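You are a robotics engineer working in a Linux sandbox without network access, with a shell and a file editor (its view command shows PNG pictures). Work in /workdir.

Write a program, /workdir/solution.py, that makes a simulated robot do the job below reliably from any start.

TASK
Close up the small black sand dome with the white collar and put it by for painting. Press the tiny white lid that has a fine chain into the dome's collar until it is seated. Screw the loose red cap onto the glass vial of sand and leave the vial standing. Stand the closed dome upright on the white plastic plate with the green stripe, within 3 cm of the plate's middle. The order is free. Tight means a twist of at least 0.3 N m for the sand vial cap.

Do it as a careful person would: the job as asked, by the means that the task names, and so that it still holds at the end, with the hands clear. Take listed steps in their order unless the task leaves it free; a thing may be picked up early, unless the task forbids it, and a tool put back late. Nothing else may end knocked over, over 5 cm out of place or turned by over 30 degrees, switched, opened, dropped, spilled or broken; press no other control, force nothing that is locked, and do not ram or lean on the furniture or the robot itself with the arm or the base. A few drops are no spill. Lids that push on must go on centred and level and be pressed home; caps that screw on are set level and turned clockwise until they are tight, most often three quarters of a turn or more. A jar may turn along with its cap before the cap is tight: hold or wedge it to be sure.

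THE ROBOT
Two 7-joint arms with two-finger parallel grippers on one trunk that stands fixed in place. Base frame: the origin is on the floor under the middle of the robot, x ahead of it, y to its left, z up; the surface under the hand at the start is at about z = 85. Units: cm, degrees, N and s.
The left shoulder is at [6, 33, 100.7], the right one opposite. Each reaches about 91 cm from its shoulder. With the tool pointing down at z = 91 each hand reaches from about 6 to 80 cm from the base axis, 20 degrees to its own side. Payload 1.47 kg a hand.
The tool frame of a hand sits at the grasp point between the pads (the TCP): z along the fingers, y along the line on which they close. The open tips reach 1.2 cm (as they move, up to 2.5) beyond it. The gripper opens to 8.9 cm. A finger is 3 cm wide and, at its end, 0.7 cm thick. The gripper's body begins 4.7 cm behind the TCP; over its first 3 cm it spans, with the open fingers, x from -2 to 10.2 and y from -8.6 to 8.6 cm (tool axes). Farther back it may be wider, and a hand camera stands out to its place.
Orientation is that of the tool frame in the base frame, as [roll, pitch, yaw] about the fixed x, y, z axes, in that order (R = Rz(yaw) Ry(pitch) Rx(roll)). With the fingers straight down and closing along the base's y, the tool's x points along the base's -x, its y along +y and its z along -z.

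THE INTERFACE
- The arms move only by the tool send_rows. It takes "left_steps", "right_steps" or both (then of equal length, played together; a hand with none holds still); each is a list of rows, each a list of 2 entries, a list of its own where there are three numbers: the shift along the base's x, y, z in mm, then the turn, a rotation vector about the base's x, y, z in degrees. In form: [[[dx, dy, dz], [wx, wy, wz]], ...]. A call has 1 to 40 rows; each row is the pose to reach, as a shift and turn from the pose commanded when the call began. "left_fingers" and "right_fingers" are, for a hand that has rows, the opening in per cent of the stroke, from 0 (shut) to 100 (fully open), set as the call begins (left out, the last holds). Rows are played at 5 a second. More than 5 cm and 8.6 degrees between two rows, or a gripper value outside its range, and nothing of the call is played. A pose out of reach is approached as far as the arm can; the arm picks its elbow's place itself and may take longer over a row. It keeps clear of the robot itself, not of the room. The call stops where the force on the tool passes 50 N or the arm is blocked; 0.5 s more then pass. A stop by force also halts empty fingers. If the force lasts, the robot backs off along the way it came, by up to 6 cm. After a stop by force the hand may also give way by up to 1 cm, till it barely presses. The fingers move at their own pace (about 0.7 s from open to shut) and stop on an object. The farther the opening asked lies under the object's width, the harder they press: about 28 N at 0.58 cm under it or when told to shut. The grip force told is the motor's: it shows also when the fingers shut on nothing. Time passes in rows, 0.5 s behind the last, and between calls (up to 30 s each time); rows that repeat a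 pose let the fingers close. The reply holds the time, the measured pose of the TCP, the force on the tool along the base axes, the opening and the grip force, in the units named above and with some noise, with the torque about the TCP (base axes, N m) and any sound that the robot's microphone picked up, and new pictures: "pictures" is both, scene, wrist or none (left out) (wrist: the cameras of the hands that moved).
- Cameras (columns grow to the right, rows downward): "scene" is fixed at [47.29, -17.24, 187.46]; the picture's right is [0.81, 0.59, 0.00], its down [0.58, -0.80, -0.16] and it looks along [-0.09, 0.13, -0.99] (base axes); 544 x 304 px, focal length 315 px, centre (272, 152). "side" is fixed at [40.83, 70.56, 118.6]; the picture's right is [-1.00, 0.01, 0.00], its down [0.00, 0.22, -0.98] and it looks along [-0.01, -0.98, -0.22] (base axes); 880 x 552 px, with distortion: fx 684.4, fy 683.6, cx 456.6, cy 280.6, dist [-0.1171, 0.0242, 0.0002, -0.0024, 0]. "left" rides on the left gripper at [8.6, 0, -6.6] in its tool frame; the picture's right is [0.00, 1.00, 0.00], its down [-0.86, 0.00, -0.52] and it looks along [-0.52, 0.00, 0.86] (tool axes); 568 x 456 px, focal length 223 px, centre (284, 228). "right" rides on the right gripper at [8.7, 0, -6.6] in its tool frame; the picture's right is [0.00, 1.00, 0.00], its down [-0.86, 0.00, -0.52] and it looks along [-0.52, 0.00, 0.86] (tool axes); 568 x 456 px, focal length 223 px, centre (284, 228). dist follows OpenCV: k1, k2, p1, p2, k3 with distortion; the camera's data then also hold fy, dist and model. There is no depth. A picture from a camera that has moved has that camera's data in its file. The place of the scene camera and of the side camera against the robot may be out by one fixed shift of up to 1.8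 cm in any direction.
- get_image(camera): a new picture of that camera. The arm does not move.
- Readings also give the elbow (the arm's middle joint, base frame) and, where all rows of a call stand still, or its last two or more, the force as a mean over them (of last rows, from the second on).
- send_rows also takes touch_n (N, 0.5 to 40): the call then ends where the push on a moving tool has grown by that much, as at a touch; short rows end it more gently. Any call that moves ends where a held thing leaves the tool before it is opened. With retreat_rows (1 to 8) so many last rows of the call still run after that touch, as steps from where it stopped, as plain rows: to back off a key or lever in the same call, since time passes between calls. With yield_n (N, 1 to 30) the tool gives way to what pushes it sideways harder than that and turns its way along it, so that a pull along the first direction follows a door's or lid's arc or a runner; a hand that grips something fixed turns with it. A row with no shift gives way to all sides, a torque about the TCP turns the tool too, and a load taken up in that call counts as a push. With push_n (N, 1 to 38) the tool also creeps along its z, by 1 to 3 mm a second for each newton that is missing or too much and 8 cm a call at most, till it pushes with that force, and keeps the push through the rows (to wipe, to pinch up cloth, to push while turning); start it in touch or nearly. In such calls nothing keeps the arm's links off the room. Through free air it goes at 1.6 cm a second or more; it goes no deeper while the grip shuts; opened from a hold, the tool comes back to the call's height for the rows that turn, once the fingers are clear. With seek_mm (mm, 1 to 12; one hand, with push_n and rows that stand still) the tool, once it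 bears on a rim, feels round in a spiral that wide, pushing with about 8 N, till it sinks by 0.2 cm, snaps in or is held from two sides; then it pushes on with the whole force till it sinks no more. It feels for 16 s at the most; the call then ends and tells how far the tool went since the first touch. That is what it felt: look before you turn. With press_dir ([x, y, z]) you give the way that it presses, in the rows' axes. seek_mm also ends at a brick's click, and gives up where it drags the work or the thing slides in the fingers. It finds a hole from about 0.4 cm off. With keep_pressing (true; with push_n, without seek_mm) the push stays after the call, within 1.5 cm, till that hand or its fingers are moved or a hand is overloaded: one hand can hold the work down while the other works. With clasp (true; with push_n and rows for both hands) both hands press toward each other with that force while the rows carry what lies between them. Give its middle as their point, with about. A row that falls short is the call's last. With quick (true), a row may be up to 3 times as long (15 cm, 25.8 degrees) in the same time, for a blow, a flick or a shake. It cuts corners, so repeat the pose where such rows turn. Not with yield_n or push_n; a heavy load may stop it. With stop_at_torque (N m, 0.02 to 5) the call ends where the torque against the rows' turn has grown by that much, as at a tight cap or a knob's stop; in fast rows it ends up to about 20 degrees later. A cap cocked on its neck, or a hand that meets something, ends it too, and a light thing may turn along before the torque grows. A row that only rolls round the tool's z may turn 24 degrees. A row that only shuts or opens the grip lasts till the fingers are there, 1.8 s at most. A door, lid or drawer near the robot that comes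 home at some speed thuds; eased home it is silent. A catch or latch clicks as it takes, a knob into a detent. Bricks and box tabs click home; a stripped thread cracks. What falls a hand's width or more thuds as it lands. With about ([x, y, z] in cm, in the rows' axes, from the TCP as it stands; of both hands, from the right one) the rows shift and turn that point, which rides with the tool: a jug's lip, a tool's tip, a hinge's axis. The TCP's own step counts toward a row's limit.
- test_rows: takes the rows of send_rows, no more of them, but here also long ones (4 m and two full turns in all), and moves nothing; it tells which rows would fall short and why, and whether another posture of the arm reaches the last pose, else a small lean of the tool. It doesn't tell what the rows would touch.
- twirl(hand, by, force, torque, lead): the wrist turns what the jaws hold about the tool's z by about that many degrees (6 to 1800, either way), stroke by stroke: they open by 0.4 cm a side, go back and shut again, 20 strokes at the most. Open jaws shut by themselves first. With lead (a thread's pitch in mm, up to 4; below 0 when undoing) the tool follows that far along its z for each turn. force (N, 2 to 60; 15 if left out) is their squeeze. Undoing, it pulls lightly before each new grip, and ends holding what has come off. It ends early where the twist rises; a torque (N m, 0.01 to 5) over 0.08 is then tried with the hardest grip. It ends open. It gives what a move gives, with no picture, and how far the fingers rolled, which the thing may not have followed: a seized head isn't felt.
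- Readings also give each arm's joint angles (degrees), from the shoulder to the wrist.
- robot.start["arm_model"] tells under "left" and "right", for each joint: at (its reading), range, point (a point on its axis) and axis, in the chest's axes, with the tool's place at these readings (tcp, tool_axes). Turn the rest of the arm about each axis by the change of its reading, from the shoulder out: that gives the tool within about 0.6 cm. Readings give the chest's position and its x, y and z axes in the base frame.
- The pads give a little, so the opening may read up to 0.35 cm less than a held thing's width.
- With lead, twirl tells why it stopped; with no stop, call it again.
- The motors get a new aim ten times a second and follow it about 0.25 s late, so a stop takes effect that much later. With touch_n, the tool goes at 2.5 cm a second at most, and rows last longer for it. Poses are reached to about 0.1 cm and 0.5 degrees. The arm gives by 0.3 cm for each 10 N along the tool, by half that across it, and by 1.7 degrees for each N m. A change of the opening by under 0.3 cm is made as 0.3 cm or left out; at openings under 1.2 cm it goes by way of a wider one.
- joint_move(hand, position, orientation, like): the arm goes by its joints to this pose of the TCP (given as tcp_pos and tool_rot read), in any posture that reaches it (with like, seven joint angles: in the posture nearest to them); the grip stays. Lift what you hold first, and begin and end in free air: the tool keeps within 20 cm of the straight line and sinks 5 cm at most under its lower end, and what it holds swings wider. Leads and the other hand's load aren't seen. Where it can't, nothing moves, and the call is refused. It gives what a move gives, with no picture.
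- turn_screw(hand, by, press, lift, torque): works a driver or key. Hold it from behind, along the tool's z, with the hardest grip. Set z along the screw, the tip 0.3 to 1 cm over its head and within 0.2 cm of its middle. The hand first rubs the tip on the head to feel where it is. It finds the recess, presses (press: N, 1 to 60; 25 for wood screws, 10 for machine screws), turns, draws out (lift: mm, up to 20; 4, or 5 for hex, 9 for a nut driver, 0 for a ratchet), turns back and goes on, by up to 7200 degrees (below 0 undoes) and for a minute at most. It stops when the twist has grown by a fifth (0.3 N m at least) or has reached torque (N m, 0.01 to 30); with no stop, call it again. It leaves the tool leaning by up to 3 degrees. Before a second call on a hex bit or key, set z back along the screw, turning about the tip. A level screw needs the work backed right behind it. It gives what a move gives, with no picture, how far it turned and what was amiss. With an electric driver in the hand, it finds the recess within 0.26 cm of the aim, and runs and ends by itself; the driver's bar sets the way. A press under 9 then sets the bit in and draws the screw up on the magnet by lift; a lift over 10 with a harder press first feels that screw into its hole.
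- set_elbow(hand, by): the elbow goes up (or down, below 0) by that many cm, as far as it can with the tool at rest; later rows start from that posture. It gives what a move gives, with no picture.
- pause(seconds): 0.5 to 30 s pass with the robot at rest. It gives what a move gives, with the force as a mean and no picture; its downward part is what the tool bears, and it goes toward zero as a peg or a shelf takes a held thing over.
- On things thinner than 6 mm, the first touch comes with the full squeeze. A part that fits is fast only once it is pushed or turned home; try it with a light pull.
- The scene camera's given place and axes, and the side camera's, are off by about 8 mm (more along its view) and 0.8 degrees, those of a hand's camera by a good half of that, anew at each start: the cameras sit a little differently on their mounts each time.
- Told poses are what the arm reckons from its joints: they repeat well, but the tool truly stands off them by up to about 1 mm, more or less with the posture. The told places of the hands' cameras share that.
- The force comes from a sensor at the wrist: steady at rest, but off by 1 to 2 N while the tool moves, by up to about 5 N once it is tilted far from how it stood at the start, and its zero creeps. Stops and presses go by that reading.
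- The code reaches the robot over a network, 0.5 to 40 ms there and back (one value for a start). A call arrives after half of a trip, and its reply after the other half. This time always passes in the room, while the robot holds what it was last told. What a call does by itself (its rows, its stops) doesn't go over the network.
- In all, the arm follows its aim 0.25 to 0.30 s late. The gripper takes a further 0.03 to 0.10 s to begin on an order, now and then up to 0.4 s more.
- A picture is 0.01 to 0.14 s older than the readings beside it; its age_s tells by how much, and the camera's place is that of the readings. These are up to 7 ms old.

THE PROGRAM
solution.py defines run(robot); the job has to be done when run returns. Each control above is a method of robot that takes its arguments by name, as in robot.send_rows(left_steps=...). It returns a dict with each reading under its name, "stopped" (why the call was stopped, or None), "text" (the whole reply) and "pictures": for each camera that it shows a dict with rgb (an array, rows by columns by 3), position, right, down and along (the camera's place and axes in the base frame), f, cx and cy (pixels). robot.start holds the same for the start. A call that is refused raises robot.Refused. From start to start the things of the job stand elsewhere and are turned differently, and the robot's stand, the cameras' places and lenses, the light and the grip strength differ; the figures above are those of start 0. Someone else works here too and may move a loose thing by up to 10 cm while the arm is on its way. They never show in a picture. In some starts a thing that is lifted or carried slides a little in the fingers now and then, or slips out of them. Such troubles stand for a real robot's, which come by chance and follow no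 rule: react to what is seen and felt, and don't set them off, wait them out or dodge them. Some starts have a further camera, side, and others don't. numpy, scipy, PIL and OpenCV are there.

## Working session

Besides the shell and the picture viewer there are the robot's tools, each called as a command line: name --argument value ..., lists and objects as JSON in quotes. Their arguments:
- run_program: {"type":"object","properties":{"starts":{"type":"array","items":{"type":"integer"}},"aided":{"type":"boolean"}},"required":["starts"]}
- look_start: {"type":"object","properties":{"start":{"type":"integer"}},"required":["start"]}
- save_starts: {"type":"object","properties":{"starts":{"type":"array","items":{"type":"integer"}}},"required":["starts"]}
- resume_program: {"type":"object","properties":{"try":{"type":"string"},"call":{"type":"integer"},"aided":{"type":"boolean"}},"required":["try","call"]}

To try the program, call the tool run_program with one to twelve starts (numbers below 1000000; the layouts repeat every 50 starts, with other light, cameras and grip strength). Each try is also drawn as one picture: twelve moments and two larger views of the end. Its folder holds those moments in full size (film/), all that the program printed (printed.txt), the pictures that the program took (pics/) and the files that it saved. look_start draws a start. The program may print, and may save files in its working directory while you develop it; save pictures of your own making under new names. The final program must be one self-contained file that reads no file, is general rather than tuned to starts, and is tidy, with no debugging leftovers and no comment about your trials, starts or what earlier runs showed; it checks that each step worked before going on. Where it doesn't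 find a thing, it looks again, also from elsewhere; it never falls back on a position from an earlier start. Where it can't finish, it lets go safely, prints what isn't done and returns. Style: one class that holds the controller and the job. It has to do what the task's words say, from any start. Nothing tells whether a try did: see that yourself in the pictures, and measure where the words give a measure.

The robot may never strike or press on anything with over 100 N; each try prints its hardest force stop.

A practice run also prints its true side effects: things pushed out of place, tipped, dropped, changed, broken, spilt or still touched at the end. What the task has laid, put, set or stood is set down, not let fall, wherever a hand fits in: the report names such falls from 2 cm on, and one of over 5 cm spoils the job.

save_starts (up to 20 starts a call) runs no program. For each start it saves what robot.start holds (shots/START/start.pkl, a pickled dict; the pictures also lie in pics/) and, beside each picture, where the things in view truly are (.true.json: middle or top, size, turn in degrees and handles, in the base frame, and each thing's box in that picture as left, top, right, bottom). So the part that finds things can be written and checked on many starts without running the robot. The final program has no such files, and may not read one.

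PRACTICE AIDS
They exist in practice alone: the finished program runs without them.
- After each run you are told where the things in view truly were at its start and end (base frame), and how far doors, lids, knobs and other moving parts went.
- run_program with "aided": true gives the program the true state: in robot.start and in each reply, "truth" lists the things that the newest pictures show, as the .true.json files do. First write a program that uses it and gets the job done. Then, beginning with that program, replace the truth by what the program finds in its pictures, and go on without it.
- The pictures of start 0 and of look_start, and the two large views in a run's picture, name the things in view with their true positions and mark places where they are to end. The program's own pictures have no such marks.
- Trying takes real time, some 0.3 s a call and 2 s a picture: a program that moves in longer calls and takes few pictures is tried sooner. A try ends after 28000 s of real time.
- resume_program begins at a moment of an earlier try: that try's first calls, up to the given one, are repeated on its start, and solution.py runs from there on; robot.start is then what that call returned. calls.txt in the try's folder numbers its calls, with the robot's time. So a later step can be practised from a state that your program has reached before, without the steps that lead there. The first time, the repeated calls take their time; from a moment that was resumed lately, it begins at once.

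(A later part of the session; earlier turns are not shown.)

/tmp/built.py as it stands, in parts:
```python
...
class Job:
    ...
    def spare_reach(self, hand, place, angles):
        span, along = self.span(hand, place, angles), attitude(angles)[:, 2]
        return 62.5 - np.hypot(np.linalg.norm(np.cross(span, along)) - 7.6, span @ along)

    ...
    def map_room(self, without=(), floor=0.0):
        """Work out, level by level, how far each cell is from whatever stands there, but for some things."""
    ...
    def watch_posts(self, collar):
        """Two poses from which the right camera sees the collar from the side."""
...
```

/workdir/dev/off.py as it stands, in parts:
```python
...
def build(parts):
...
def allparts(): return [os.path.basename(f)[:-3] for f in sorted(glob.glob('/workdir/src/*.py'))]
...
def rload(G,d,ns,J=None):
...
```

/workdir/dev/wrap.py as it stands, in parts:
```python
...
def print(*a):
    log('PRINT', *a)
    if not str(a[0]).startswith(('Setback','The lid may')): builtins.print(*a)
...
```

```bash
cd /workdir; cat src/7_lid.py src/8_vial.py src/9_run.py
```

```text
    # ---- the lid ----

    @staticmethod
    def upright(axis, yaw):
        """The tool's angles that stand this axis of its frame upright."""
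        return np.array([yaw, np.clip(-np.degrees(np.arcsin(axis[0])), -62, 45), np.degrees(np.arctan2(axis[1], abs(axis[2])))])

    def watch_posts(self, collar):
        """Two poses from which the right camera sees the collar from the side."""
        posts = []
        for wanted in (-105, -55):
            options = []
            for bearing, slope in itertools.product(range(-125, -19, 5), (60, 52, 44, 30)):
                angles = np.array([bearing - 90, 0, 5 - slope])
                place = collar + UP + 13 * heading(bearing, slope) - attitude(angles) @ [8.6, 0, -6.6]
                if all(35 <= abs(angles[0] - other[0]) <= 60 for _, other in posts):
                    options.append((place, angles, (60 - slope) / 4 + abs(bearing - wanted) / 30))
            place, angles, _ = self.choose("right", 0, options)
            if place is None:
                raise self.Setback("the right hand finds no place to watch the collar from")
            posts.append((place, angles))
        return posts

    def watch(self, posts, earlier=()):
        """Pictures from the posts and from the left hand, with the cameras' places shifted as for earlier ones."""
        order, views = sorted(range(2), key=lambda k: abs(posts[k][1][0] - self.aim["right"][1][0])), {}
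        for k in order:
            if np.linalg.norm(self.aim["right"][0] - posts[k][0]) > 0.1:
                self.travel("right", *posts[k], 0)
            views[k] = self.look("right")
        views = [views[0], views[1], self.look("left")]
        for view in views:
            view.free = self.free_pixels(view, 1)
        for view, before in zip(views, earlier):
            view.drift = before.drift
        return views

    def align(self, views, collar):
        """Shift the cameras' places till the views agree on the collar. Returns where that is."""
        found, _ = self.find_collar(views[:2], collar, 0.6)
        if np.linalg.norm((found - collar)[:2]) > 0.55:
            collar = np.append(found[:2], collar[2])
        for view in views:
            found, merit = self.find_collar([view], collar)
            if merit > 0.35:
                view.drift = collar - found
            elif view.hand == "right":
                raise self.Setback("the dome is not where it was")
        return collar

    def find_held_lid(self, views):
        """Correct where the lid is in the fingers by what the views show."""
        held, (place, axes) = self.held["left"], self.pose("left")
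        lid, _ = self.climb(self.judge(views, LID, None), self.carried("left", held),
                            np.array([0.15, 0.15, 0.15, 120, 8]), [0.1, 0.1, 0.1, 0, 0])
        held.spot, held.axis = (lid[:3] - place) @ axes, heading(lid[3], lid[4]) @ axes

    def bar_judge(self, views):
        """A function that tells, for each view, how well thin lines in it fit poses of the bar at the chain's end."""
        images = [cv2.GaussianBlur(np.dstack([view.log, np.float32(view.free)]), (0, 0), 0.7) for view in views]
        marks = np.linspace(-1.4, 1.4, 28)
        weights = np.select([abs(marks) < 0.15, abs(marks) < 1.05], [0, 1], -0.6)

        def merits(poses):
            points, found = poses[:, None, :3] + heading(poses[:, 3], poses[:, 4])[:, None] * marks[:, None], []
            for view, image in zip(views, images):
                pixels = self.project(view, points)
                span = pixels[:, -1:] - pixels[:, :1] + 1e-6
                on, *beside = (self.sample(image, pixels + unit(span)[..., ::-1] * [far, -far]) for far in (0, 3, -3))
                ridge = np.linalg.norm(on[..., :3] - np.array(beside)[..., :3], axis=3).min(0)
                found.append((ridge / (ridge + 0.15) - 0.35) * on[..., 3] @ weights * np.linalg.norm(span[:, 0], axis=1) / 900)
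            return np.array(found)

        return merits

    def find_bar(self, views, guess):
        """The middle of the hanging bar, and the way to its lower end."""
        merits = self.bar_judge(views)
        found = [self.climb(merits, np.append(guess, [bearing, 105]), np.array([0.18, 0.18, 0.18, 15, 20]), [0.2, 0.2, 0.2, 0, 0])
                 for bearing in range(0, 360, 30)]
        bar, _ = max(found, key=lambda fitted: fitted[1])
        along = heading(bar[3], bar[4])
        return bar[:3], along * -np.sign(along[2])

    def find_collar(self, views, collar, doubt=0.17):
        found, merit = self.climb(self.judge(views, COLLAR, "white"), np.append(collar, [0, 0]),
                                  np.array([doubt, doubt, 0.15, 0, 0]), 0.004 / np.array([doubt, doubt, 0.15, 1, 1]) ** 2)
        return found[:3], merit

    def tug(self, over, collar):
        """Raise the lid bit by bit. Returns whether the chain stirs the dome, which shows that the bar is inside."""
        seen = []
        for height in (-1.2, *np.arange(-0.7, 0.6, 0.15)):
            self.move("left", over + height * UP, step=0.1, hold=3)
            view = self.look("right")
            seen.append(self.project(view, self.find_collar([view], collar)[0]))
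            if np.linalg.norm(seen[-1] - seen[0]) > 2.5:
                self.move("left", over - 1.2 * UP, step=0.08, hold=5)
                return True
        return False

    def thread_lid(self, collar):
        """Let the bar down through the collar, lower end first, and stand the lid on the collar's rim."""
        held, posts = self.held["left"], self.watch_posts(collar)
        angles = self.upright(held.axis, LID_YAW)
        over = collar + CHAIN * UP - attitude(angles) @ held.spot
        if held.free:
            self.travel("left", over + 2.2 * UP, angles)
        else:
            self.move("left", np.append(self.aim["left"][0][:2], over[2] - 1.4), step=0.2)
            self.move("left", over - 1.2 * UP, angles, step=0.3, turn=5)
            views = self.watch(posts)
            collar = self.align(views, collar)
            self.threaded = self.threaded or self.tug(over, collar)
        paths = iter(THREADING[:1] * 2 + THREADING[1:] + THREADING)
        while not self.threaded:
            held.free, path = True, next(paths, None)
            if path is None:
                raise self.Setback("the bar does not go through the collar")
            self.move("left", over + 1.8 * UP, step=0.3, hold=25)
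            views = self.watch(posts)
            collar = self.align(views, collar)
            bar, low = self.find_bar(views, self.aim["left"][0] + attitude(angles) @ held.spot - CHAIN * UP)
            over, way = self.aim["left"][0] + collar - bar, [np.concatenate(self.aim["left"])]
            for along, height, step in path:
                way.extend(self.line(way[-1], np.append(over + along * low * [1, 1, 0] + height * UP, angles), step))
            held.free = False
            self.follow("left", np.array(way[1:]), hold=15)
            self.threaded = self.tug(over, collar)
        self.stand_lid(self.watch(posts, views), collar)

    def stand_lid(self, views, collar):
        """Stand the lid on the collar, so far off its middle that it cannot tip into the hole."""
        collar, _ = self.find_collar(views, collar)
        self.find_held_lid(views)
        held = self.held["left"]
        angles = self.upright(held.axis, LID_YAW)
        place = collar + 0.4 * heading(next(self.sides)) + PLUG * UP - attitude(angles) @ held.spot
        self.move("left", place + 0.7 * UP, angles, step=0.2, turn=3)
        self.move("left", place - 0.4 * UP, step=0.05, touch_n=2)
        self.let_go("left")

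    def lid_on_dome(self, collar, covered):
        """The lid's pose, if the last close views show it on the collar or hanging from it."""
        if covered:
            rests, found = [(0.35, PLUG, 0)], []
        elif "lid" in self.places and np.linalg.norm(self.places["lid"][:2] - collar[:2]) < 6:
            rests, found = [(1.5, 0.2, 70), (2.3, -0.9, 120)], [(None, 0.25)]
        else:
            return None
        merits = self.judge(self.views, LID, "white")
        for (out, height, tilt), bearing in itertools.product(rests, range(0, 360, 60)):
            lid, merit = self.climb(merits, np.append(collar + out * heading(bearing) + height * UP, [bearing, tilt]),
                                    np.array([0.15, 0.15, 0.1, 30, 8 * (out > 1)]) * (1 + out), [0.02, 0.02, 0.2, 0, 0])
            if covered or np.linalg.norm(lid[:2] - collar[:2]) > 1.1:
                found.append((lid, merit))
        return max(found, key=lambda fitted: fitted[1])[0]

    def centre_lid(self, collar, lid):
        """Take the lid from above where it stands on the rim, and feel it into the collar, or else put it back."""
        self.pick("left", "lid", lid, under="dome")
        start = self.pose("left")[0]
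        if self.feel_in("left", start + (collar - lid[:3]) * [1, 1, 0], 0.1):
            self.shift("left", -0.13 * UP)
            self.let_go("left")
            return
        self.move("left", start + 0.6 * UP, step=0.2)
        self.move("left", start, step=0.1)
        raise self.Setback("the lid does not go into the collar")

    def press_lid(self, collar):
        """Press the lid with the shut fingers till it snaps in, and feel how high it then stands."""
        above, angles = collar + 4.1 * UP, np.array([self.inward("left", collar), 0, 0])
        self.travel("left", above + UP, angles, 0)
        for force in (12, 20, 30):
            self.move("left", above, angles, step=0.4, hold=3)
            self.move("left", collar, step=0.1, touch_n=force)
            self.shift("left", 0.7 * UP)
            if "snap" in self.sound:
                break
        self.move("left", above, angles, step=0.4)
        self.move("left", collar + 2 * UP, step=0.08, touch_n=2)
        self.seated = 2.8 < self.pose("left")[0][2] - collar[2] < 3.3
        self.shift("left", 4 * UP, step=0.8)

    def close_dome(self):
        """One round of closing the dome, begun with a look at how far that has got. Returns whether it is closed."""
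        collar = self.locate("left", "dome")[:3]
        covered = self.shows(collar, "white")
        if covered and self.seated:
            return True
        lid = self.lid_on_dome(collar, covered)
        if lid is None:
            self.locate("left", "vial")
            self.take("left", "lid")
            self.threaded, self.tried = False, []
            self.thread_lid(collar)
        elif not (covered and self.threaded):
            self.pick("left", "lid", lid, under="dome")
            self.thread_lid(collar)
        else:
            standing = np.linalg.norm(lid[:2] - collar[:2]) > 0.17
            if standing and self.tried[-2:] != ["centre"] * 2:
                self.tried.append("centre")
                self.centre_lid(collar, lid)
            elif self.tried[-1:] == ["press"]:
                self.tried.append("lift")
                self.pick("left", "lid", np.append(lid[:2], [collar[2] + 0.55, 0, 0]), "dome", [50 + next(self.sides) / 2])
                self.thread_lid(collar)
                return False
            self.tried.append("press")
            self.press_lid(collar)
        return False

    def put_dome_by(self):
        """One round of standing the dome on the plate. Returns whether it stands there."""
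        plate, dome = self.locate("right", "plate"), self.locate("right", "dome")
        if np.linalg.norm(dome[:2] - plate[:2]) < 1.5:
            return True
        self.locate("right", "vial")
        self.pick("right", "dome", dome)
        self.shift("right", 1.5 * UP, step=0.4)
        self.lay("right", [(plate, 0)])
        return False

    # ---- the vial ----

    def side_grasp(self, vial):
        """How the left hand can hold the vial from the side and leave the right wrist room to turn, with the cost."""
        options = []
        for yaw in np.arange(203 - self.inward("right", vial), self.inward("left", vial) - 25, 3):
            angles = np.array([yaw, -75, 0])
            place = vial[:3] + 3.6 * UP - 1.6 * attitude(angles)[:, 2]
            cramped = max(0, self.spare_reach("left", place + 6 * heading(yaw), angles) - 33)
            options.append((place, angles, (140 - yaw) / 30 + cramped / 2))
        self.map_room(("vial", "cap"))
        grasp = self.choose("left", 4.5, options, way=None)
        self.map_room()
        return grasp

    def make_way(self):
        """Move the dome, or failing that the vial, to a place that lets the left hand get at the vial."""
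        plate = self.locate("right", "plate")
        for name, spots in (("dome", [(plate, -20)]), ("vial", [])):
            pose, good = self.locate("right", name), []
            for spot, cost in spots + self.free_spots("right", 30):
                self.places[name] = spot
                hindrance = self.side_grasp(self.places["vial"])[2]
                if hindrance < HINDRANCE:
                    good.append((spot, cost + hindrance))
            self.places[name] = pose
            if good:
                self.pick("right", name, pose)
                self.shift("right", 1.5 * UP, step=0.4)
                return self.lay("right", good)
        raise self.Setback("there is no room to hold the vial")

    def hold_vial(self, vial, place, angles):
        self.travel("left", place + 6 * heading(angles[0]), angles, 4.5)
        self.confirm("left", "vial", vial)
        if self.move("left", place, step=0.4, touch_n=6):
            raise self.Setback("something is in the way of the vial")
        self.fingers("left", 3.2)
        self.fingers("left", 0)
        if not self.holds("left", "vial"):
            raise self.Setback("the fingers missed the vial")

    def set_cap(self, vial, angles):
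        """Feel for the vial's rim with the held cap, then for its neck, and leave the cap on the thread."""
        place = vial[:3] + 7.15 * UP - attitude(angles) @ self.held["right"].spot
        self.travel("right", place + 2 * UP + 0.6 * attitude(angles)[:, 1], angles)
        if not self.shift("right", -3 * UP, step=0.08, touch_n=2):
            raise self.Setback("the cap did not meet the vial")
        if not self.feel_in("right", np.append(place[:2], self.pose("right")[0][2]), 0.2):
            raise self.Setback("the cap does not go over the vial's neck")
        self.held["right"].free = False
        self.shift("right", -UP, step=0.08, touch_n=3)
        self.let_go("right")

    def examine_cap(self, vial, yaws):
        """The pose of the cap on the vial, as the right camera sees it."""
        views = []
        for yaw in yaws:
            self.move("right", vial[:3] + 12 * UP, np.array([yaw, 0, 0]), gap=6)
            views.append(self.look("right"))
        merits = self.judge(views, CAP, "red")
        found = [self.climb(merits, np.append(vial[:3] + 6.7 * UP, [bearing, 0]), np.array([0.2, 0.2, 0.2, 30, 5]))
                 for bearing in (0, 60, 120)]
        cap, merit = max(found, key=lambda fitted: fitted[1])
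        if merit < 0.25:
            raise self.Setback("the cap is not on the vial")
        return cap

    def tighten(self, cap, first, last):
        """Turn the cap clockwise in strokes between two yaws, and in small steps once it is snug, till it is tight."""
        thing, snug = THINGS["cap"], False
        place = cap[:3] + (tip_reach(thing.width) - thing.depth) * UP
        self.move("right", place + 2 * UP, np.array([first, 0, 0]), gap=3.8)
        if self.move("right", place, step=0.2, touch_n=3):
            raise self.Setback("something is in the way of the cap")
        for _ in range(int(480 / (first - last)) + 1):
            slack = self.state["right_ft_torque"][2]
            self.fingers("right", 0)
            if not self.holds("right", "cap"):
                raise self.Setback("the fingers missed the cap")
            if not snug:
                end = place - PITCH * (first - last) / 360 * UP
                snug = self.move("right", end, np.array([last, 0, 0]), turn=4, stop_at_torque=0.15)
            if snug:
                for step in range(int((self.aim["right"][1][0] - last + 3) / 1.4)):
                    self.move("right", angles=self.aim["right"][1] - [1.4, 0, 0], hold=2)
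                    twist = self.state["right_ft_torque"][2] - slack
                    if twist >= TWIST:
                        return
                    if step > 4 and twist < 0.12:
                        snug = False
                        break
            place = place - PITCH * (first - self.aim["right"][1][0]) / 360 * UP
            self.fingers("right", 3.8)
            self.move("right", place, np.array([first, 0, 0]))
        raise self.Setback("the cap does not get tight")

    def cap_vial(self):
        """One round of capping the vial. Returns whether it stands there with its cap tight."""
        vial = self.locate("left", "vial")
        capped = self.shows(vial[:3] + 7.1 * UP, "red")
        if capped and self.tight:
            return True
        place, angles, hindrance = self.side_grasp(vial)
        if hindrance > HINDRANCE:
            self.make_way()
            return False
        middle = angles[0] - 360
        first, last = middle + 40, max(middle - 40, -150 - self.inward("right", vial))
        level = np.array([(first + last) / 2, 0, 0])
        if not capped:
            self.take("right", "cap")
        self.travel("right", vial[:3] - 15 * heading(middle) + 11 * UP, level)
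        self.hold_vial(vial, place, angles)
        if not capped:
            self.set_cap(vial, level)
        cap = self.examine_cap(vial, (last, level[0], first))
        if abs(cap[4]) > 9 or cap[2] > self.table + 7.0:
            self.pick("right", "cap", cap, under="vial", yaws=[level[0]])
            raise self.Setback("the cap does not sit on the thread")
        self.tighten(cap, first, last)
        self.let_go("right")
        self.tight = self.examine_cap(vial, (last, level[0], first))[2] < self.table + 6.7
        self.park("right")
        self.let_go("left")
        return False

    # ---- the whole job ----

    def recover(self):
        """Free both hands: set down what can be carried, and let go of the rest where it is."""
        self.misses, self.chosen = self.misses + self.chosen, []
        for hand in ("right", "left"):
            held = self.held[hand]
            self.aim_here(hand)
            if held and held.free and self.holds(hand, held.name):
                held.free = False
                self.shift(hand, 1.5 * UP, step=0.4)
            else:
                with contextlib.suppress(self.Setback):
                    self.let_go(hand)
                self.unwind(hand)
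        for hand in SIDE:
            if self.held[hand]:
                self.park(OTHER[hand])
                self.lay(hand, self.free_spots(hand))
        self.upset = False

    def insist(self, step, rounds):
        """Repeat a step, with a recovery after each setback, till it reports that its work is done."""
        for _ in range(rounds):
            try:
                if self.upset:
                    self.recover()
                if step():
                    return True
            except (self.Setback, self.robot.Refused) as trouble:
                print(f"Setback: {trouble}")
                self.upset = True
        return False

    def stand_clear(self):
        for hand in SIDE:
            self.park(hand)
        return True

    def run(self):
        self.insist(self.take_stock, 3)
        steps = [(self.close_dome, "the dome is not closed"), (self.cap_vial, "the vial's cap is not tight"),
                 (self.put_dome_by, "the dome does not stand on the plate")]
        undone = [complaint for step, complaint in steps if not self.insist(step, 15)]
        self.insist(self.stand_clear, 3)
        print("Not done: " + "; ".join(undone) + "." if undone else "All done.")


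def run(robot):
    Job(robot).run()
```

```bash
cd /workdir; cat dev/wrap.py; cat dev/ov.sh dev/lg.sh dev/tr.sh dev/ed.py; cat dev/off.py
```

```text
# ======== dev wrapper ========
import sys, pickle, time, traceback, functools, os
np.set_printoptions(precision=2, suppress=True, linewidth=220)
LOG = open('log.txt', 'w')
def log(*a):
    LOG.write(" ".join(map(str, a)) + "\n"); LOG.flush()
def brief(v):
    if isinstance(v, SimpleNamespace): return f'<v{getattr(v,"n","")}>'
    if isinstance(v, np.ndarray): return str(v.round(2)).replace('\n','') if v.size < 13 else f'<{v.shape}>'
    if isinstance(v, (list, tuple)): return '(' + ','.join(brief(x) for x in v[:4]) + (')' if len(v) < 5 else '..)') if len(v) < 15 else f'<{len(v)}>'
    if isinstance(v, (float, np.floating)): return f'{v:.2f}'
    return getattr(v, '__name__', str(v))[:60]
class Spy:
    KEEP = ('sand dome', 'sand vial', 'sand vial cap', 'chained dome lid', 'lid chain toggle', 'styrene plate')
    def __init__(s, robot):
        s.r = robot; s.start = robot.start; s.Refused = robot.Refused; s.calls = 0; s.q = [0]; s.t = 0; s.T = {}; s.note(robot.start)
    def note(s, r):
        s.now = {t['name']: t for t in r.get('truth') or [] if t['name'] in s.KEEP and 'centre' in t}; s.T.update(s.now)
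    def __getattr__(s, n):
        def call(**k):
            r = getattr(s.r, n)(**k); s.calls += 1
            if r.get('truth'): s.note(r)
            if n in ('set_elbow', 'joint_move'): log('      ', n, np.round(s.q).astype(int), np.round(r[k['hand'] + '_joint angles']).astype(int), r[k['hand'] + '_elbow'], r['clock'] - s.t)
            if 'clock' in r and n == 'send_rows': s.t = r['clock']; s.q = r[('left' if 'left_steps' in k else 'right') + '_joint angles']
            if r.get('heard'): log('      HEARD', r['heard'])
            if r.get('stopped') and 'as was asked' not in r['stopped']: log('      STOP', s.calls, r['stopped'][:150])
            return r
        return call
def truth(J, *names):
    return ' '.join(f"[{n.split()[-1]} {t['centre']}" + ''.join(f' {k}={t[k]}' for k in ('tilt', 'axis') if k in t) + ']' for n, t in J.robot.now.items() if not names or n.split()[-1] in names)
DEPTH = [0]
def traced(name):
    f = getattr(Job, name)
    @functools.wraps(f)
    def g(self, *a, **k):
        t = time.process_time(); quiet = name in QUIET
        if not quiet: log('  ' * DEPTH[0] + f'>{name}{brief(a)} #{self.robot.calls} t={self.state["clock"]:.0f}')
        DEPTH[0] += 1
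        try: r = f(self, *a, **k)
        except Exception as e:
            log('  ' * DEPTH[0] + f'!{name} {e!r} #{self.robot.calls}'); raise
        finally: DEPTH[0] -= 1
        if quiet or r is not None: log('  ' * DEPTH[0] + f'<{name}{brief(a) if quiet else ""} = {brief(r)} ({time.process_time() - t:.1f}s)')
        return r
    setattr(Job, name, g)
QUIET = 'find choose has_chain shows'.split()
SKIP = 'rest carried orient_cap note round_about grasps twist find_collar insist run spot fit calibrate bar_judge span Setback line follow upright carry spare_reach route lid_grasps pose gap aim_here move shift fingers holds reaches inward straighten park look take_in free_pixels camera project plane flatten grain match_table sweep fuse cell map_room skin leeway clearance travel likeness section band oblong sample outline judge climb candidates scan'.split()
for _n, _f in list(vars(Job).items()):
    if not _n.startswith('_') and _n not in SKIP and type(_f).__name__ == 'function': traced(_n)
_look = Job.look
def look(self, hand):
    p = self.robot.get_image(camera=hand)['pictures'][hand]; v = self.take_in(hand, p); v.n = self.robot.calls
    pickle.dump((p, self.robot.now, {k: x for k, x in self.state.items() if k not in ('pictures', 'truth')}, hand, dict(self.mount), self.table), open(f'v{v.n}.pkl', 'wb'))
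    log('  ' * DEPTH[0] + f'look {hand[0]} v{v.n}', brief(np.concatenate(self.aim[hand]).round(1)), truth(self, *SHOW))
    return v
Job.look = look
_move = Job.follow
def move(self, hand, *a, **k):
    try: r = _move(self, hand, *a, **k); return r
    finally:
        S = self.state
        if VERBOSE or sys.exc_info()[0] or k.keys() & {'touch_n', 'stop_at_torque'} or sys._getframe(1).f_code.co_name == 'feel_in' or sys._getframe(2).f_code.co_name == 'tighten' or np.linalg.norm(S[hand + '_contact_force']) > 6:
            log('  ' * DEPTH[0] + f'mv {hand[0]} #{self.robot.calls}', S[hand + '_tcp_pos'], brief(self.aim[hand][1].round()), 'F', S[hand + '_contact_force'], 'Tz', S[hand + '_ft_torque'][2], 'g', S[hand + '_finger_gap'], S[hand + '_finger_force'], 'stop' if S['stopped'] else '', np.round(S[hand + '_joint angles']).astype(int) if VERBOSE or sys.exc_info()[0] else '', brief(a[0][-1].round(1)) if sys.exc_info()[0] else '', S['text'][:200] if sys.exc_info()[0] else '')
Job.follow = move
import builtins
def print(*a):
    log('PRINT', *a)
    if not str(a[0]).startswith(('Setback','The lid may')): builtins.print(*a)
_climb = Job.climb
def climb(self, *a, **k):
    r = _climb(self, *a, **k)
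    if sys._getframe(1).f_code.co_name in CLIMBS or sys._getframe(2).f_code.co_name in CLIMBS: log('  ' * DEPTH[0] + 'climb', brief(r))
    return r
Job.climb = climb
CLIMBS = ('confirm', 'find_bar_x', 'examine_cap', 'find_held_lid', 'align')
VERBOSE = False; SHOW = ()
def run(robot):
    J = Job(Spy(robot))
    try: main(J)
    except Exception: log(traceback.format_exc()); print(traceback.format_exc().splitlines()[-1][:150])
    import resource; log('RSS', resource.getrusage(0).ru_maxrss // 1024, 'CPU', time.process_time())
    state = {k: v for k, v in vars(J).items() if k in ('mount', 'table', 'relief', 'places', 'aim')}
    pickle.dump(state, open('state.pkl', 'wb'))
_holds = Job.holds
def holds(self, hand, name):
    r = _holds(self, hand, name); log('  ' * DEPTH[0] + 'holds', name, r, self.gap(hand), self.state[hand + '_finger_force']); return r
Job.holds = holds
def main(J): J.run()
def restore(J, d):
    vars(J).update({k: v for k, v in pickle.load(open(f'/workdir/runs/{d}/state.pkl', 'rb')).items() if k != 'aim'}); J.map_room()
def zf(J, h='left'):
    S = J.state; return f"{np.array(S[h + '_tcp_pos'])} F{np.array(S.get(h + '_mean force', S[h + '_contact_force']))} g{S[h + '_finger_gap']}"
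#!/bin/bash
for d in /workdir/runs/$1_start*; do echo "== $(basename $d): $(grep "PRINT\|^>[cp]\|HEARD\|>make_way\|^RSS\|<tug\|>lay(" $d/log.txt | sed 's/^ *//; s/>close_dome() /D/; s/>cap_vial() /V/; s/>put_dome_by() /P/; s/ t=[0-9]*//; s/<tug = \(.\).*/tug\1/; s/PRINT //; s/; the commanded.*//; s/>lay(.*#/lay#/; s/stopped in row [0-9]* //' | tr '\n' ' ')"; done
#!/bin/bash
# compact log view: lg.sh rundir [from-pattern]
awk -v p="${2:-.}" '$0~p{f=1} f' /workdir/runs/$1/log.txt | grep -v "look \|<find(\|>inspect\|<inspect\|>locate\|set_elbow\|joint_move\|>survey\|^left_\|>let_go\|has_chain\|>confirm\|>side_grasp\|<side_grasp\|>find_\|>watch\|<watch\|<pick\|<take\|>lid_on\|>examine_cap\|the torque grew" | sed 's/  */ /g; s/\[ /[/g; s/ 0\. 0\. \]/]/g; s/ ([0-9.]*s)$//' | cut -c1-${3:-130}
#!/bin/bash
# tr.sh rundir "name|name" from to : truth changes over looks
python - "$@" <<'P'
import sys,re
d,names=sys.argv[1],sys.argv[2].split('|'); a=int(sys.argv[3]) if len(sys.argv)>3 else 0; b=int(sys.argv[4]) if len(sys.argv)>4 else 9999
last={}
for l in open(f'/workdir/runs/{d}/log.txt'):
    m=re.match(r'\s*look (\w) v(\d+)',l)
    if not m or not a<=int(m[2])<=b: continue
    out=''
    for n in names:
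        t=re.search(r'\['+n+r' (\[.*?\])( tilt=\d+| axis=\[.*?\])?',l)
        if t and last.get(n)!=t[0]: last[n]=t[0]; out+=' '+t[0][1:].replace(', ',' ')
    if out: print(m[1],m[2],out)
P
def sub(f,a,b):
    f='/workdir/'+f; s=open(f).read(); assert s.count(a)==1,(f,s.count(a),a); open(f,'w').write(s.replace(a,b))
def rep(f,name,new):
    "replace the method `name` (with decorator) by new text"
    import re
    f='/workdir/'+f; s=open(f).read()
    m=re.search(r'(    @staticmethod\n)?    def '+name+r'\(.*?(?=^    (def |@|# ----)|\Z)',s,re.S|re.M); assert m,name
    open(f,'w').write(s[:m.start()]+(new.strip('\n')+'\n\n' if new else '')+s[m.end():])
"offline harness: a Job without a robot"
import sys,glob,pickle,time; sys.path.insert(0,'/workdir/dev')
from view import sheet,load
def build(parts):
    src=''
    for p in parts:
        src+=open(f'/workdir/src/{p}.py').read()
        if p=='0_head' and '1_arms' not in parts: src+='''class Job:
    def __init__(self,robot):
        self.robot=robot; self.state=robot.start; self.views={h:[] for h in SIDE}; self.matches={h:[] for h in SIDE}; self.mount={h:np.zeros(6) for h in SIDE}; self.table=85.; self.random=np.random.default_rng(0)
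    def pose(self,hand): return np.array(self.state[hand+'_tcp_pos'],float),Rotation.from_euler('xyz',self.state[hand+'_tool_rot'],degrees=True).as_matrix()
    def gap(self,hand): return self.state[hand+'_finger_gap']
'''
    open('/tmp/built.py','w').write(src); g={}; exec(compile(src,'/tmp/built.py','exec'),g); return g
class R: pass
def job(G,d):
    r=R(); r.start=pickle.load(open(d+'/start.pkl','rb')); r.Refused=Exception; J=G['Job'](r); J.dir=d; J.V={}
    return J
def feed(J,names):
    out=[]
    for n in names:
        p,t,L=load(J.dir,n); h='right' if n[0] in 'rcv' else 'left'; J.state=L; J.V[n]=J.take_in(h,p); out.append(J.V[n])
    return out
STARTS=[0,1,3,5,12,14,17,26]
import numpy as np,cv2
def prep(G,s,d='027'):
    J=job(G,f'/workdir/runs/{d}_start{s}'); J.mount,J.table=pickle.load(open(J.dir+'/mount.pkl','rb')); J.T=pickle.load(open(J.dir+'/T.pkl','rb'))
    J.relief=np.zeros(J.cell(G['AREA'][1]),np.float32); J.known=J.relief>0
    return J
def show(J):
    im=cv2.applyColorMap((np.sqrt(np.clip(J.relief/16,0,1))*255).astype(np.uint8),cv2.COLORMAP_TURBO)[...,::-1].copy(); im[~J.known]=128
    return im[::-1,::-1].copy()
def cr(J,v,X,half,out=200,curves=()):
    X=np.asarray(X,float); u,w=J.project(v,X); place,axes=J.camera(v); z=(X-place)@axes[:,2]; k=out/(2*half*v.lens[0,0]/z)
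    im=cv2.warpAffine(v.rgb,np.array([[k,0,out/2-k*u],[0,k,out/2-k*w]]),(out,out),flags=cv2.INTER_CUBIC).clip(0,255).astype(np.uint8)
    for n,c in enumerate(curves):
        for q in (J.project(v,np.atleast_2d(c))-[u,w])*k+out/2: cv2.circle(im,tuple((q*16).round().astype(int)),12,[(255,0,0),(0,255,0),(0,128,255),(255,255,0),(255,0,255)][n%5],-1,cv2.LINE_AA,4)
    return im
def rims(J,G,shape,pose):
    from view import circ
    a=G['heading'](pose[3],pose[4]); return [np.vstack([circ(pose[:3]+a*h,a,r,24) for h,r in shape])]
np.set_printoptions(precision=2,suppress=True,linewidth=200)
import os
def allparts(): return [os.path.basename(f)[:-3] for f in sorted(glob.glob('/workdir/src/*.py'))]
class RR:
    Refused=Exception
def rload(G,d,ns,J=None):
    V=[]
    for n in ns:
        p,T,S,h,mount,table=pickle.load(open(f'/workdir/runs/{d}/v{n}.pkl','rb'))
        if J is None:
            r=RR(); r.start=S; J=G['Job'](r)
            st=f'/workdir/runs/{d}/state.pkl'
            if os.path.exists(st):
                st=pickle.load(open(st,'rb')); J.mount,J.table,J.relief,J.places=st['mount'],st['table'],st['relief'],st['places']
            else: J.mount,J.table=mount,table
        J.state=S; v=J.take_in(h,p); v.rgb=np.float32(p['rgb']); v.T=T; v.n=n; v.S=S; V.append(v)
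    return J,V
def vnums(d): return sorted(int(os.path.basename(f)[1:-4]) for f in glob.glob(f'/workdir/runs/{d}/v*.pkl'))
def after(d,key,n,k=0):
    "numbers of the n looks after the k-th log line holding key"
    L=open(f'/workdir/runs/{d}/log.txt').read().split('\n'); i=[j for j,l in enumerate(L) if key in l][k]
    return [int(l.split()[2][1:]) for l in L[i:] if l.strip().startswith('look ')][:n]
def watches(d):
    "[(view numbers [A,B,left], collar, earlier?)] of each watch call in a log"
    import re
    L=open(f'/workdir/runs/{d}/log.txt').read(); out=[]
    for m in re.finditer(r'>watch\(.*\)\),\[(.*?)\](.*?)\) #.*\n(?:.*\n)*?\s*<watch = \(<v(\d+)>,<v(\d+)>,<v(\d+)>',L):
        out.append(([int(m[k]) for k in (3,4,5)],np.array(m[1].split(),float),bool(m[2])))
    return out
def rewatch(G,d,W,earlier=None):
    J,V=rload(G,d,W[0]); collar=W[1]
    for k,v in enumerate(V):
        v.free=J.free_pixels(v,1)
        if W[2]: v.drift=earlier[k].drift
        else:
            f,v.merit=J.climb(J.judge([v],G['COLLAR'],'white'),np.append(collar,[0,0]),np.array([.15,.15,.15,0,0]),[.2,.2,.2,0,0]); v.drift=collar-f[:3]
        v.told=v.told[0]+v.drift,v.told[1]
    return J,V,collar
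```

```bash
cd /workdir; dev/ov.sh 047 | cut -c1-900; cat dev/lay.py; python dev/lay.py 2>&1 | head -40
```

```text
== 047_start5: D#24 tugT D#86 HEARD snap D#134 V#142 >make_way() #148 lay#169 V#173 V#247 P#253 All done. RSS 297 CPU 97.991000096 
== 047_start54: D#27 tugT D#87 HEARD snap D#114 V#122 Setback: (right hand): the held thing left the tool V#144 HEARD thud Setback: (right hand): the held thing left the tool V#168 lay#190 lay#207 V#278 P#284 Setback: the dome is out of reach P#310 Setback: the dome is out of reach P#334 Setback: the dome is out of reach P#356 Setback: the dome is out of reach P#380 Setback: the dome is out of reach P#402 Setback: the dome is out of reach P#427 Setback: the dome is out of reach P#449 Setback: the dome is out of reach P#474 Setback: the dome is out of reach P#497 Setback: the dome is out of reach P#520 Setback: the dome is out of reach P#542 Setback: the dome is out of reach P#567 Setback: the dome is out of reach P#590 Setback: the dome is out of reach P#614 Setback: the dome is out of reach Not done: the dome does not stand on the plate. RSS 296 CPU 123.747029189 
== 047_start56: D#29 tugT D#85 Setback: (left hand): the held thing left the tool D#100 D#121 Setback: the fingers missed the lid D#135 HEARD snap D#156 V#164 V#243 P#249 lay#277 P#281 All done. RSS 298 CPU 93.032565815 
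== 047_start57: D#28 tugT D#82 HEARD snap D#108 V#116 V#191 P#197 lay#225 P#229 All done. RSS 298 CPU 86.030700231 
== 047_start58: D#25 tugT D#87 HEARD snap D#130 V#138 V#213 P#219 lay#251 P#255 All done. RSS 298 CPU 88.306304382 
== 047_start59: D#24 tugT D#88 HEARD snap D#112 V#120 V#199 P#205 lay#235 P#239 All done. RSS 297 CPU 90.886938255 
== 047_start60: D#24 tugT D#80 HEARD snap D#104 V#112 V#189 P#195 lay#225 P#229 All done. RSS 298 CPU 80.906534489 
== 047_start62: D#30 Setback: (left hand): the held thing left the tool D#70 tugT D#133 HEARD snap D#152 V#160 Setback: (right hand): the held thing left the tool V#184 V#289 P#295 lay#326 P#330 All done. RSS 296 CPU 119.176595512 
import json,glob,numpy as np
def layout(s):
    th={}
    for f in glob.glob(f'/workdir/shots/{s}/pics/*.true.json'):
        for t in json.load(open(f))['things']:
            if 'centre' in t: th[t['name']]=np.array(t['centre'])
    return th
if __name__=='__main__':
  for s in range(30):
    t=layout(s); v,d,p,c=[t[k][:2] for k in('sand vial','sand dome','styrene plate','sand vial cap')]
    L=lambda q:int(np.hypot(*(q-[6,33]))); R=lambda q:int(np.hypot(*(q-[6,-33])))
    print(s,'v',v.round().astype(int),L(v),R(v),'d',d.round().astype(int),L(d),R(d),'p',p.round().astype(int),L(p),R(p),'c',L(c),R(c),'vd',int(np.hypot(*(v-d))))
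0 v [ 34 -18] 58 31 d [37  5] 41 48 p [ 46 -36] 79 39 c 71 46 vd 23
1 v [ 50 -14] 64 47 d [56 12] 54 67 p [42  6] 45 52 c 67 53 vd 26
2 v [48 -5] 56 50 d [37  7] 40 50 p [ 46 -32] 76 40 c 71 46 vd 15
3 v [38  4] 43 49 d [53  8] 52 62 p [41 -6] 52 43 c 67 53 vd 14
4 v [ 43 -22] 66 38 d [55  8] 54 64 p [44 -6] 54 47 c 71 52 vd 32
5 v [ 51 -13] 64 49 d [57 -6] 64 57 p [ 44 -28] 71 38 c 75 50 vd 9
6 v [42  2] 47 49 d [52  5] 54 59 p [36 14] 34 55 c 64 49 vd 10
7 v [48  6] 49 56 d [46 -2] 53 51 p [ 48 -21] 68 43 c 71 52 vd 7
8 v [45  1] 50 52 d [38  0] 46 46 p [ 34 -26] 65 28 c 71 46 vd 7
9 v [ 52 -18] 68 48 d [39  7] 41 52 p [ 46 -34] 77 40 c 71 46 vd 28
10 v [ 53 -13] 65 51 d [49  5] 51 57 p [ 50 -32] 78 44 c 75 50 vd 17
11 v [48 -8] 58 48 d [40 -3] 49 44 p [ 37 -29] 69 30 c 71 46 vd 9
12 v [44  2] 48 51 d [38 14] 37 57 p [ 36 -10] 52 37 c 64 49 vd 13
13 v [ 39 -18] 60 36 d [44 -2] 51 48 p [ 41 -29] 70 34 c 68 47 vd 16
14 v [ 34 -19] 59 31 d [31  1] 40 42 p [ 36 -12] 54 36 c 68 41 vd 20
15 v [54 -2] 59 57 d [45 -1] 51 50 p [ 42 -34] 76 36 c 71 52 vd 9
16 v [51 13] 49 64 d [42 -5] 52 45 p [ 39 -17] 60 36 c 71 46 vd 20
17 v [58  7] 58 65 d [45  7] 46 55 p [ 44 -18] 63 40 c 75 50 vd 13
18 v [ 56 -30] 80 50 d [40  7] 42 52 p [ 44 -34] 76 37 c 75 50 vd 40
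19 v [46 18] 42 64 d [41  9] 42 55 p [42 -8] 54 43 c 68 47 vd 9
20 v [ 50 -31] 77 44 d [44 -1] 50 49 p [ 40 -38] 78 34 c 71 46 vd 30
21 v [ 51 -18] 68 47 d [44  6] 46 54 p [ 35 -20] 60 31 c 64 49 vd 24
22 v [ 43 -22] 66 38 d [ 45 -12] 59 44 p [37  1] 44 46 c 71 46 vd 10
23 v [ 52 -28] 75 46 d [37 11] 37 53 p [ 37 -12] 54 37 c 68 47 vd 41
24 v [32  8] 35 48 d [48  8] 48 58 p [ 48 -24] 70 42 c 64 49 vd 16
25 v [48 13] 46 62 d [46  2] 50 53 p [ 35 -28] 67 29 c 71 46 vd 11
26 v [32 10] 34 50 d [34  0] 43 43 p [ 34 -23] 62 29 c 64 42 vd 11
27 v [57  8] 57 65 d [ 52 -12] 63 50 p [41 -7] 53 43 c 75 50 vd 20
28 v [ 40 -18] 60 36 d [45  8] 46 56 p [36  9] 38 51 c 64 49 vd 26
29 v [ 48 -21] 68 44 d [56 11] 54 66 p [42 12] 42 57 c 67 53 vd 32
```

```bash
cd /workdir; cp -r src dev/src_bak3; dev/tr.sh 047_start54 "dome" 0 300 | head; grep -h -A2 ">watch_posts" runs/04[5-7]_start*/log.txt | grep "<choose" | sed 's/.*= //; s/  */ /g' | awk -F, '{print $NF}' | tr '\n' ' ' | sed 's/) ([0-9.]*s)//g'; echo; for d in runs/04[5-7]_start*; do echo $d $(dev/tr.sh $(basename $d) "dome" 0 130 | awk '{print $2,$4,$5}' | tr -d '[' | awk 'NR==1{x=$2;y=$3;print x,y} {if((x-$2)^2+(y-$3)^2>4){print "moved@"$1,$2,$3; x=$2;y=$3}}'); done
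```

```text
l 4  dome [54.8 8.5 87.2] tilt=0
l 30  dome [57.1 15.8 87.2] tilt=0
r 78  dome [57.1 15.7 87.3] tilt=3
r 80  dome [57.1 15.7 87.2] tilt=0
l 90  dome [57.6 15.8 87.2] tilt=0
l 116  dome [57.7 15.8 87.2] tilt=0
0.00 0.00 0.33 0.00 0.00 0.00 0.39 0.17 0.33 0.33 1.00 0.50 1.00 0.50 0.00 0.51 0.00 2.00 1.02 2.83 0.00 0.00 0.00 0.00 0.83 0.33 0.00 0.00 0.50 0.00 0.00 0.00 0.00 0.00 0.00 0.00 0.00 0.17 
runs/045_start5 55.7 3.4
runs/046_start1 55.9 11.8
runs/046_start11 39.6 -3.4
runs/046_start13 43.7 -2.2
runs/046_start14 31.0 1.3
runs/046_start22 45.0 -11.7
runs/046_start5 57.2 -5.8 moved@27 54.4 -1.1
runs/047_start5 57.2 -5.8 moved@27 50.0 -6.0
runs/047_start54 54.8 8.5 moved@30 57.1 15.8
runs/047_start56 52.3 4.6
runs/047_start57 46.4 -1.7
runs/047_start58 38.4 -0.3
runs/047_start59 38.9 7.4 moved@27 34.0 10.8
runs/047_start60 49.4 4.7
runs/047_start62 38.4 14.4
```

```bash
cd /workdir/dev; cat > t.py <<'E'
from off import *
G=build(allparts()); J,V=rload(G,'047_start57',[4])
J.relief[:]=0; J.places={}; J.map_room()
UP=G['UP']
print('    ',' '.join(f'{y:5d}' for y in range(-30,35,5)))
for x in range(25,72,5):
    row=[]
    for y in range(-30,35,5):
        c=np.array([x,y,89.35]); cs=[]
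        och=J.choose
        def ch(*a,**k):
            r=och(*a,**k); cs.append(r[2]); return r
        J.choose=ch
        try: J.watch_posts(c)
        except Exception: pass
        J.choose=och
        row.append(f'{min(sum(cs),99):2.0f}/{J.spare_reach("left",c+2*UP,np.array([280,0,0])):2.0f}')
    print(f'{x:4d}',' '.join(row))
E
python t.py
```

```text
Traceback (most recent call last):
  File "/workdir/dev/t.py", line 2, in <module>
    G=build(allparts()); J,V=rload(G,'047_start57',[4])
                             ~~~~~^^^^^^^^^^^^^^^^^^^^^
  File "/workdir/dev/off.py", line 50, in rload
    p,T,S,h,mount,table=pickle.load(open(f'/workdir/runs/{d}/v{n}.pkl','rb'))
                                    ~~~~^^^^^^^^^^^^^^^^^^^^^^^^^^^^^^^^^^^^
FileNotFoundError: [Errno 2] No such file or directory: '/workdir/runs/047_start57/v4.pkl'
```

```bash
cd /workdir/dev; sed -i "s/\[4\])/vnums('047_start57')[:1])/" t.py; python t.py
```

```text
       -30   -25   -20   -15   -10    -5     0     5    10    15    20    25    30
  25  0/ 2  1/ 7  2/11  2/16  2/20  2/24  2/28  2/32  1/35  0/38  0/41  0/42  0/43
  30  0/ 1  0/ 5  1/10  2/14  2/18  2/22  2/26  2/29  0/33  0/35  0/38  0/39  0/40
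  35  0/-1  0/ 3  0/ 7  1/12  1/16  1/19  1/23  0/26  0/29  0/32  0/34  0/35  0/36
  40  0/-3  0/ 1  0/ 5  0/ 9  0/13  0/16  0/20  0/23  0/26  0/28  0/30  0/31  0/32
  45  0/-6  0/-2  0/ 2  0/ 6  0/10  0/13  0/16  0/19  0/22  0/24  0/26  0/27  0/27
  50  0/-8  0/-4  0/-1  0/ 3  0/ 6  0/10  0/13  0/15  0/18  0/20  0/21  0/22  0/23
  55  0/-11  0/-8  0/-4  0/-0  0/ 3  0/ 6  0/ 9  0/11  0/14  0/15  0/17  0/18  0/18
  60  0/-14  0/-11  0/-7  0/-4  0/-1  0/ 2  0/ 5  0/ 7  0/ 9  0/11  0/12  0/13  0/14
  65  0/-18  0/-14  0/-11  0/-8  0/-5  0/-2  0/ 1  0/ 3  0/ 5  0/ 6  0/ 7  0/ 8  0/ 9
  70  2/-21  0/-18  0/-15  0/-12  0/-9  0/-6  0/-4  0/-2  0/ 0  0/ 2  0/ 3 99/ 4 99/ 4
```

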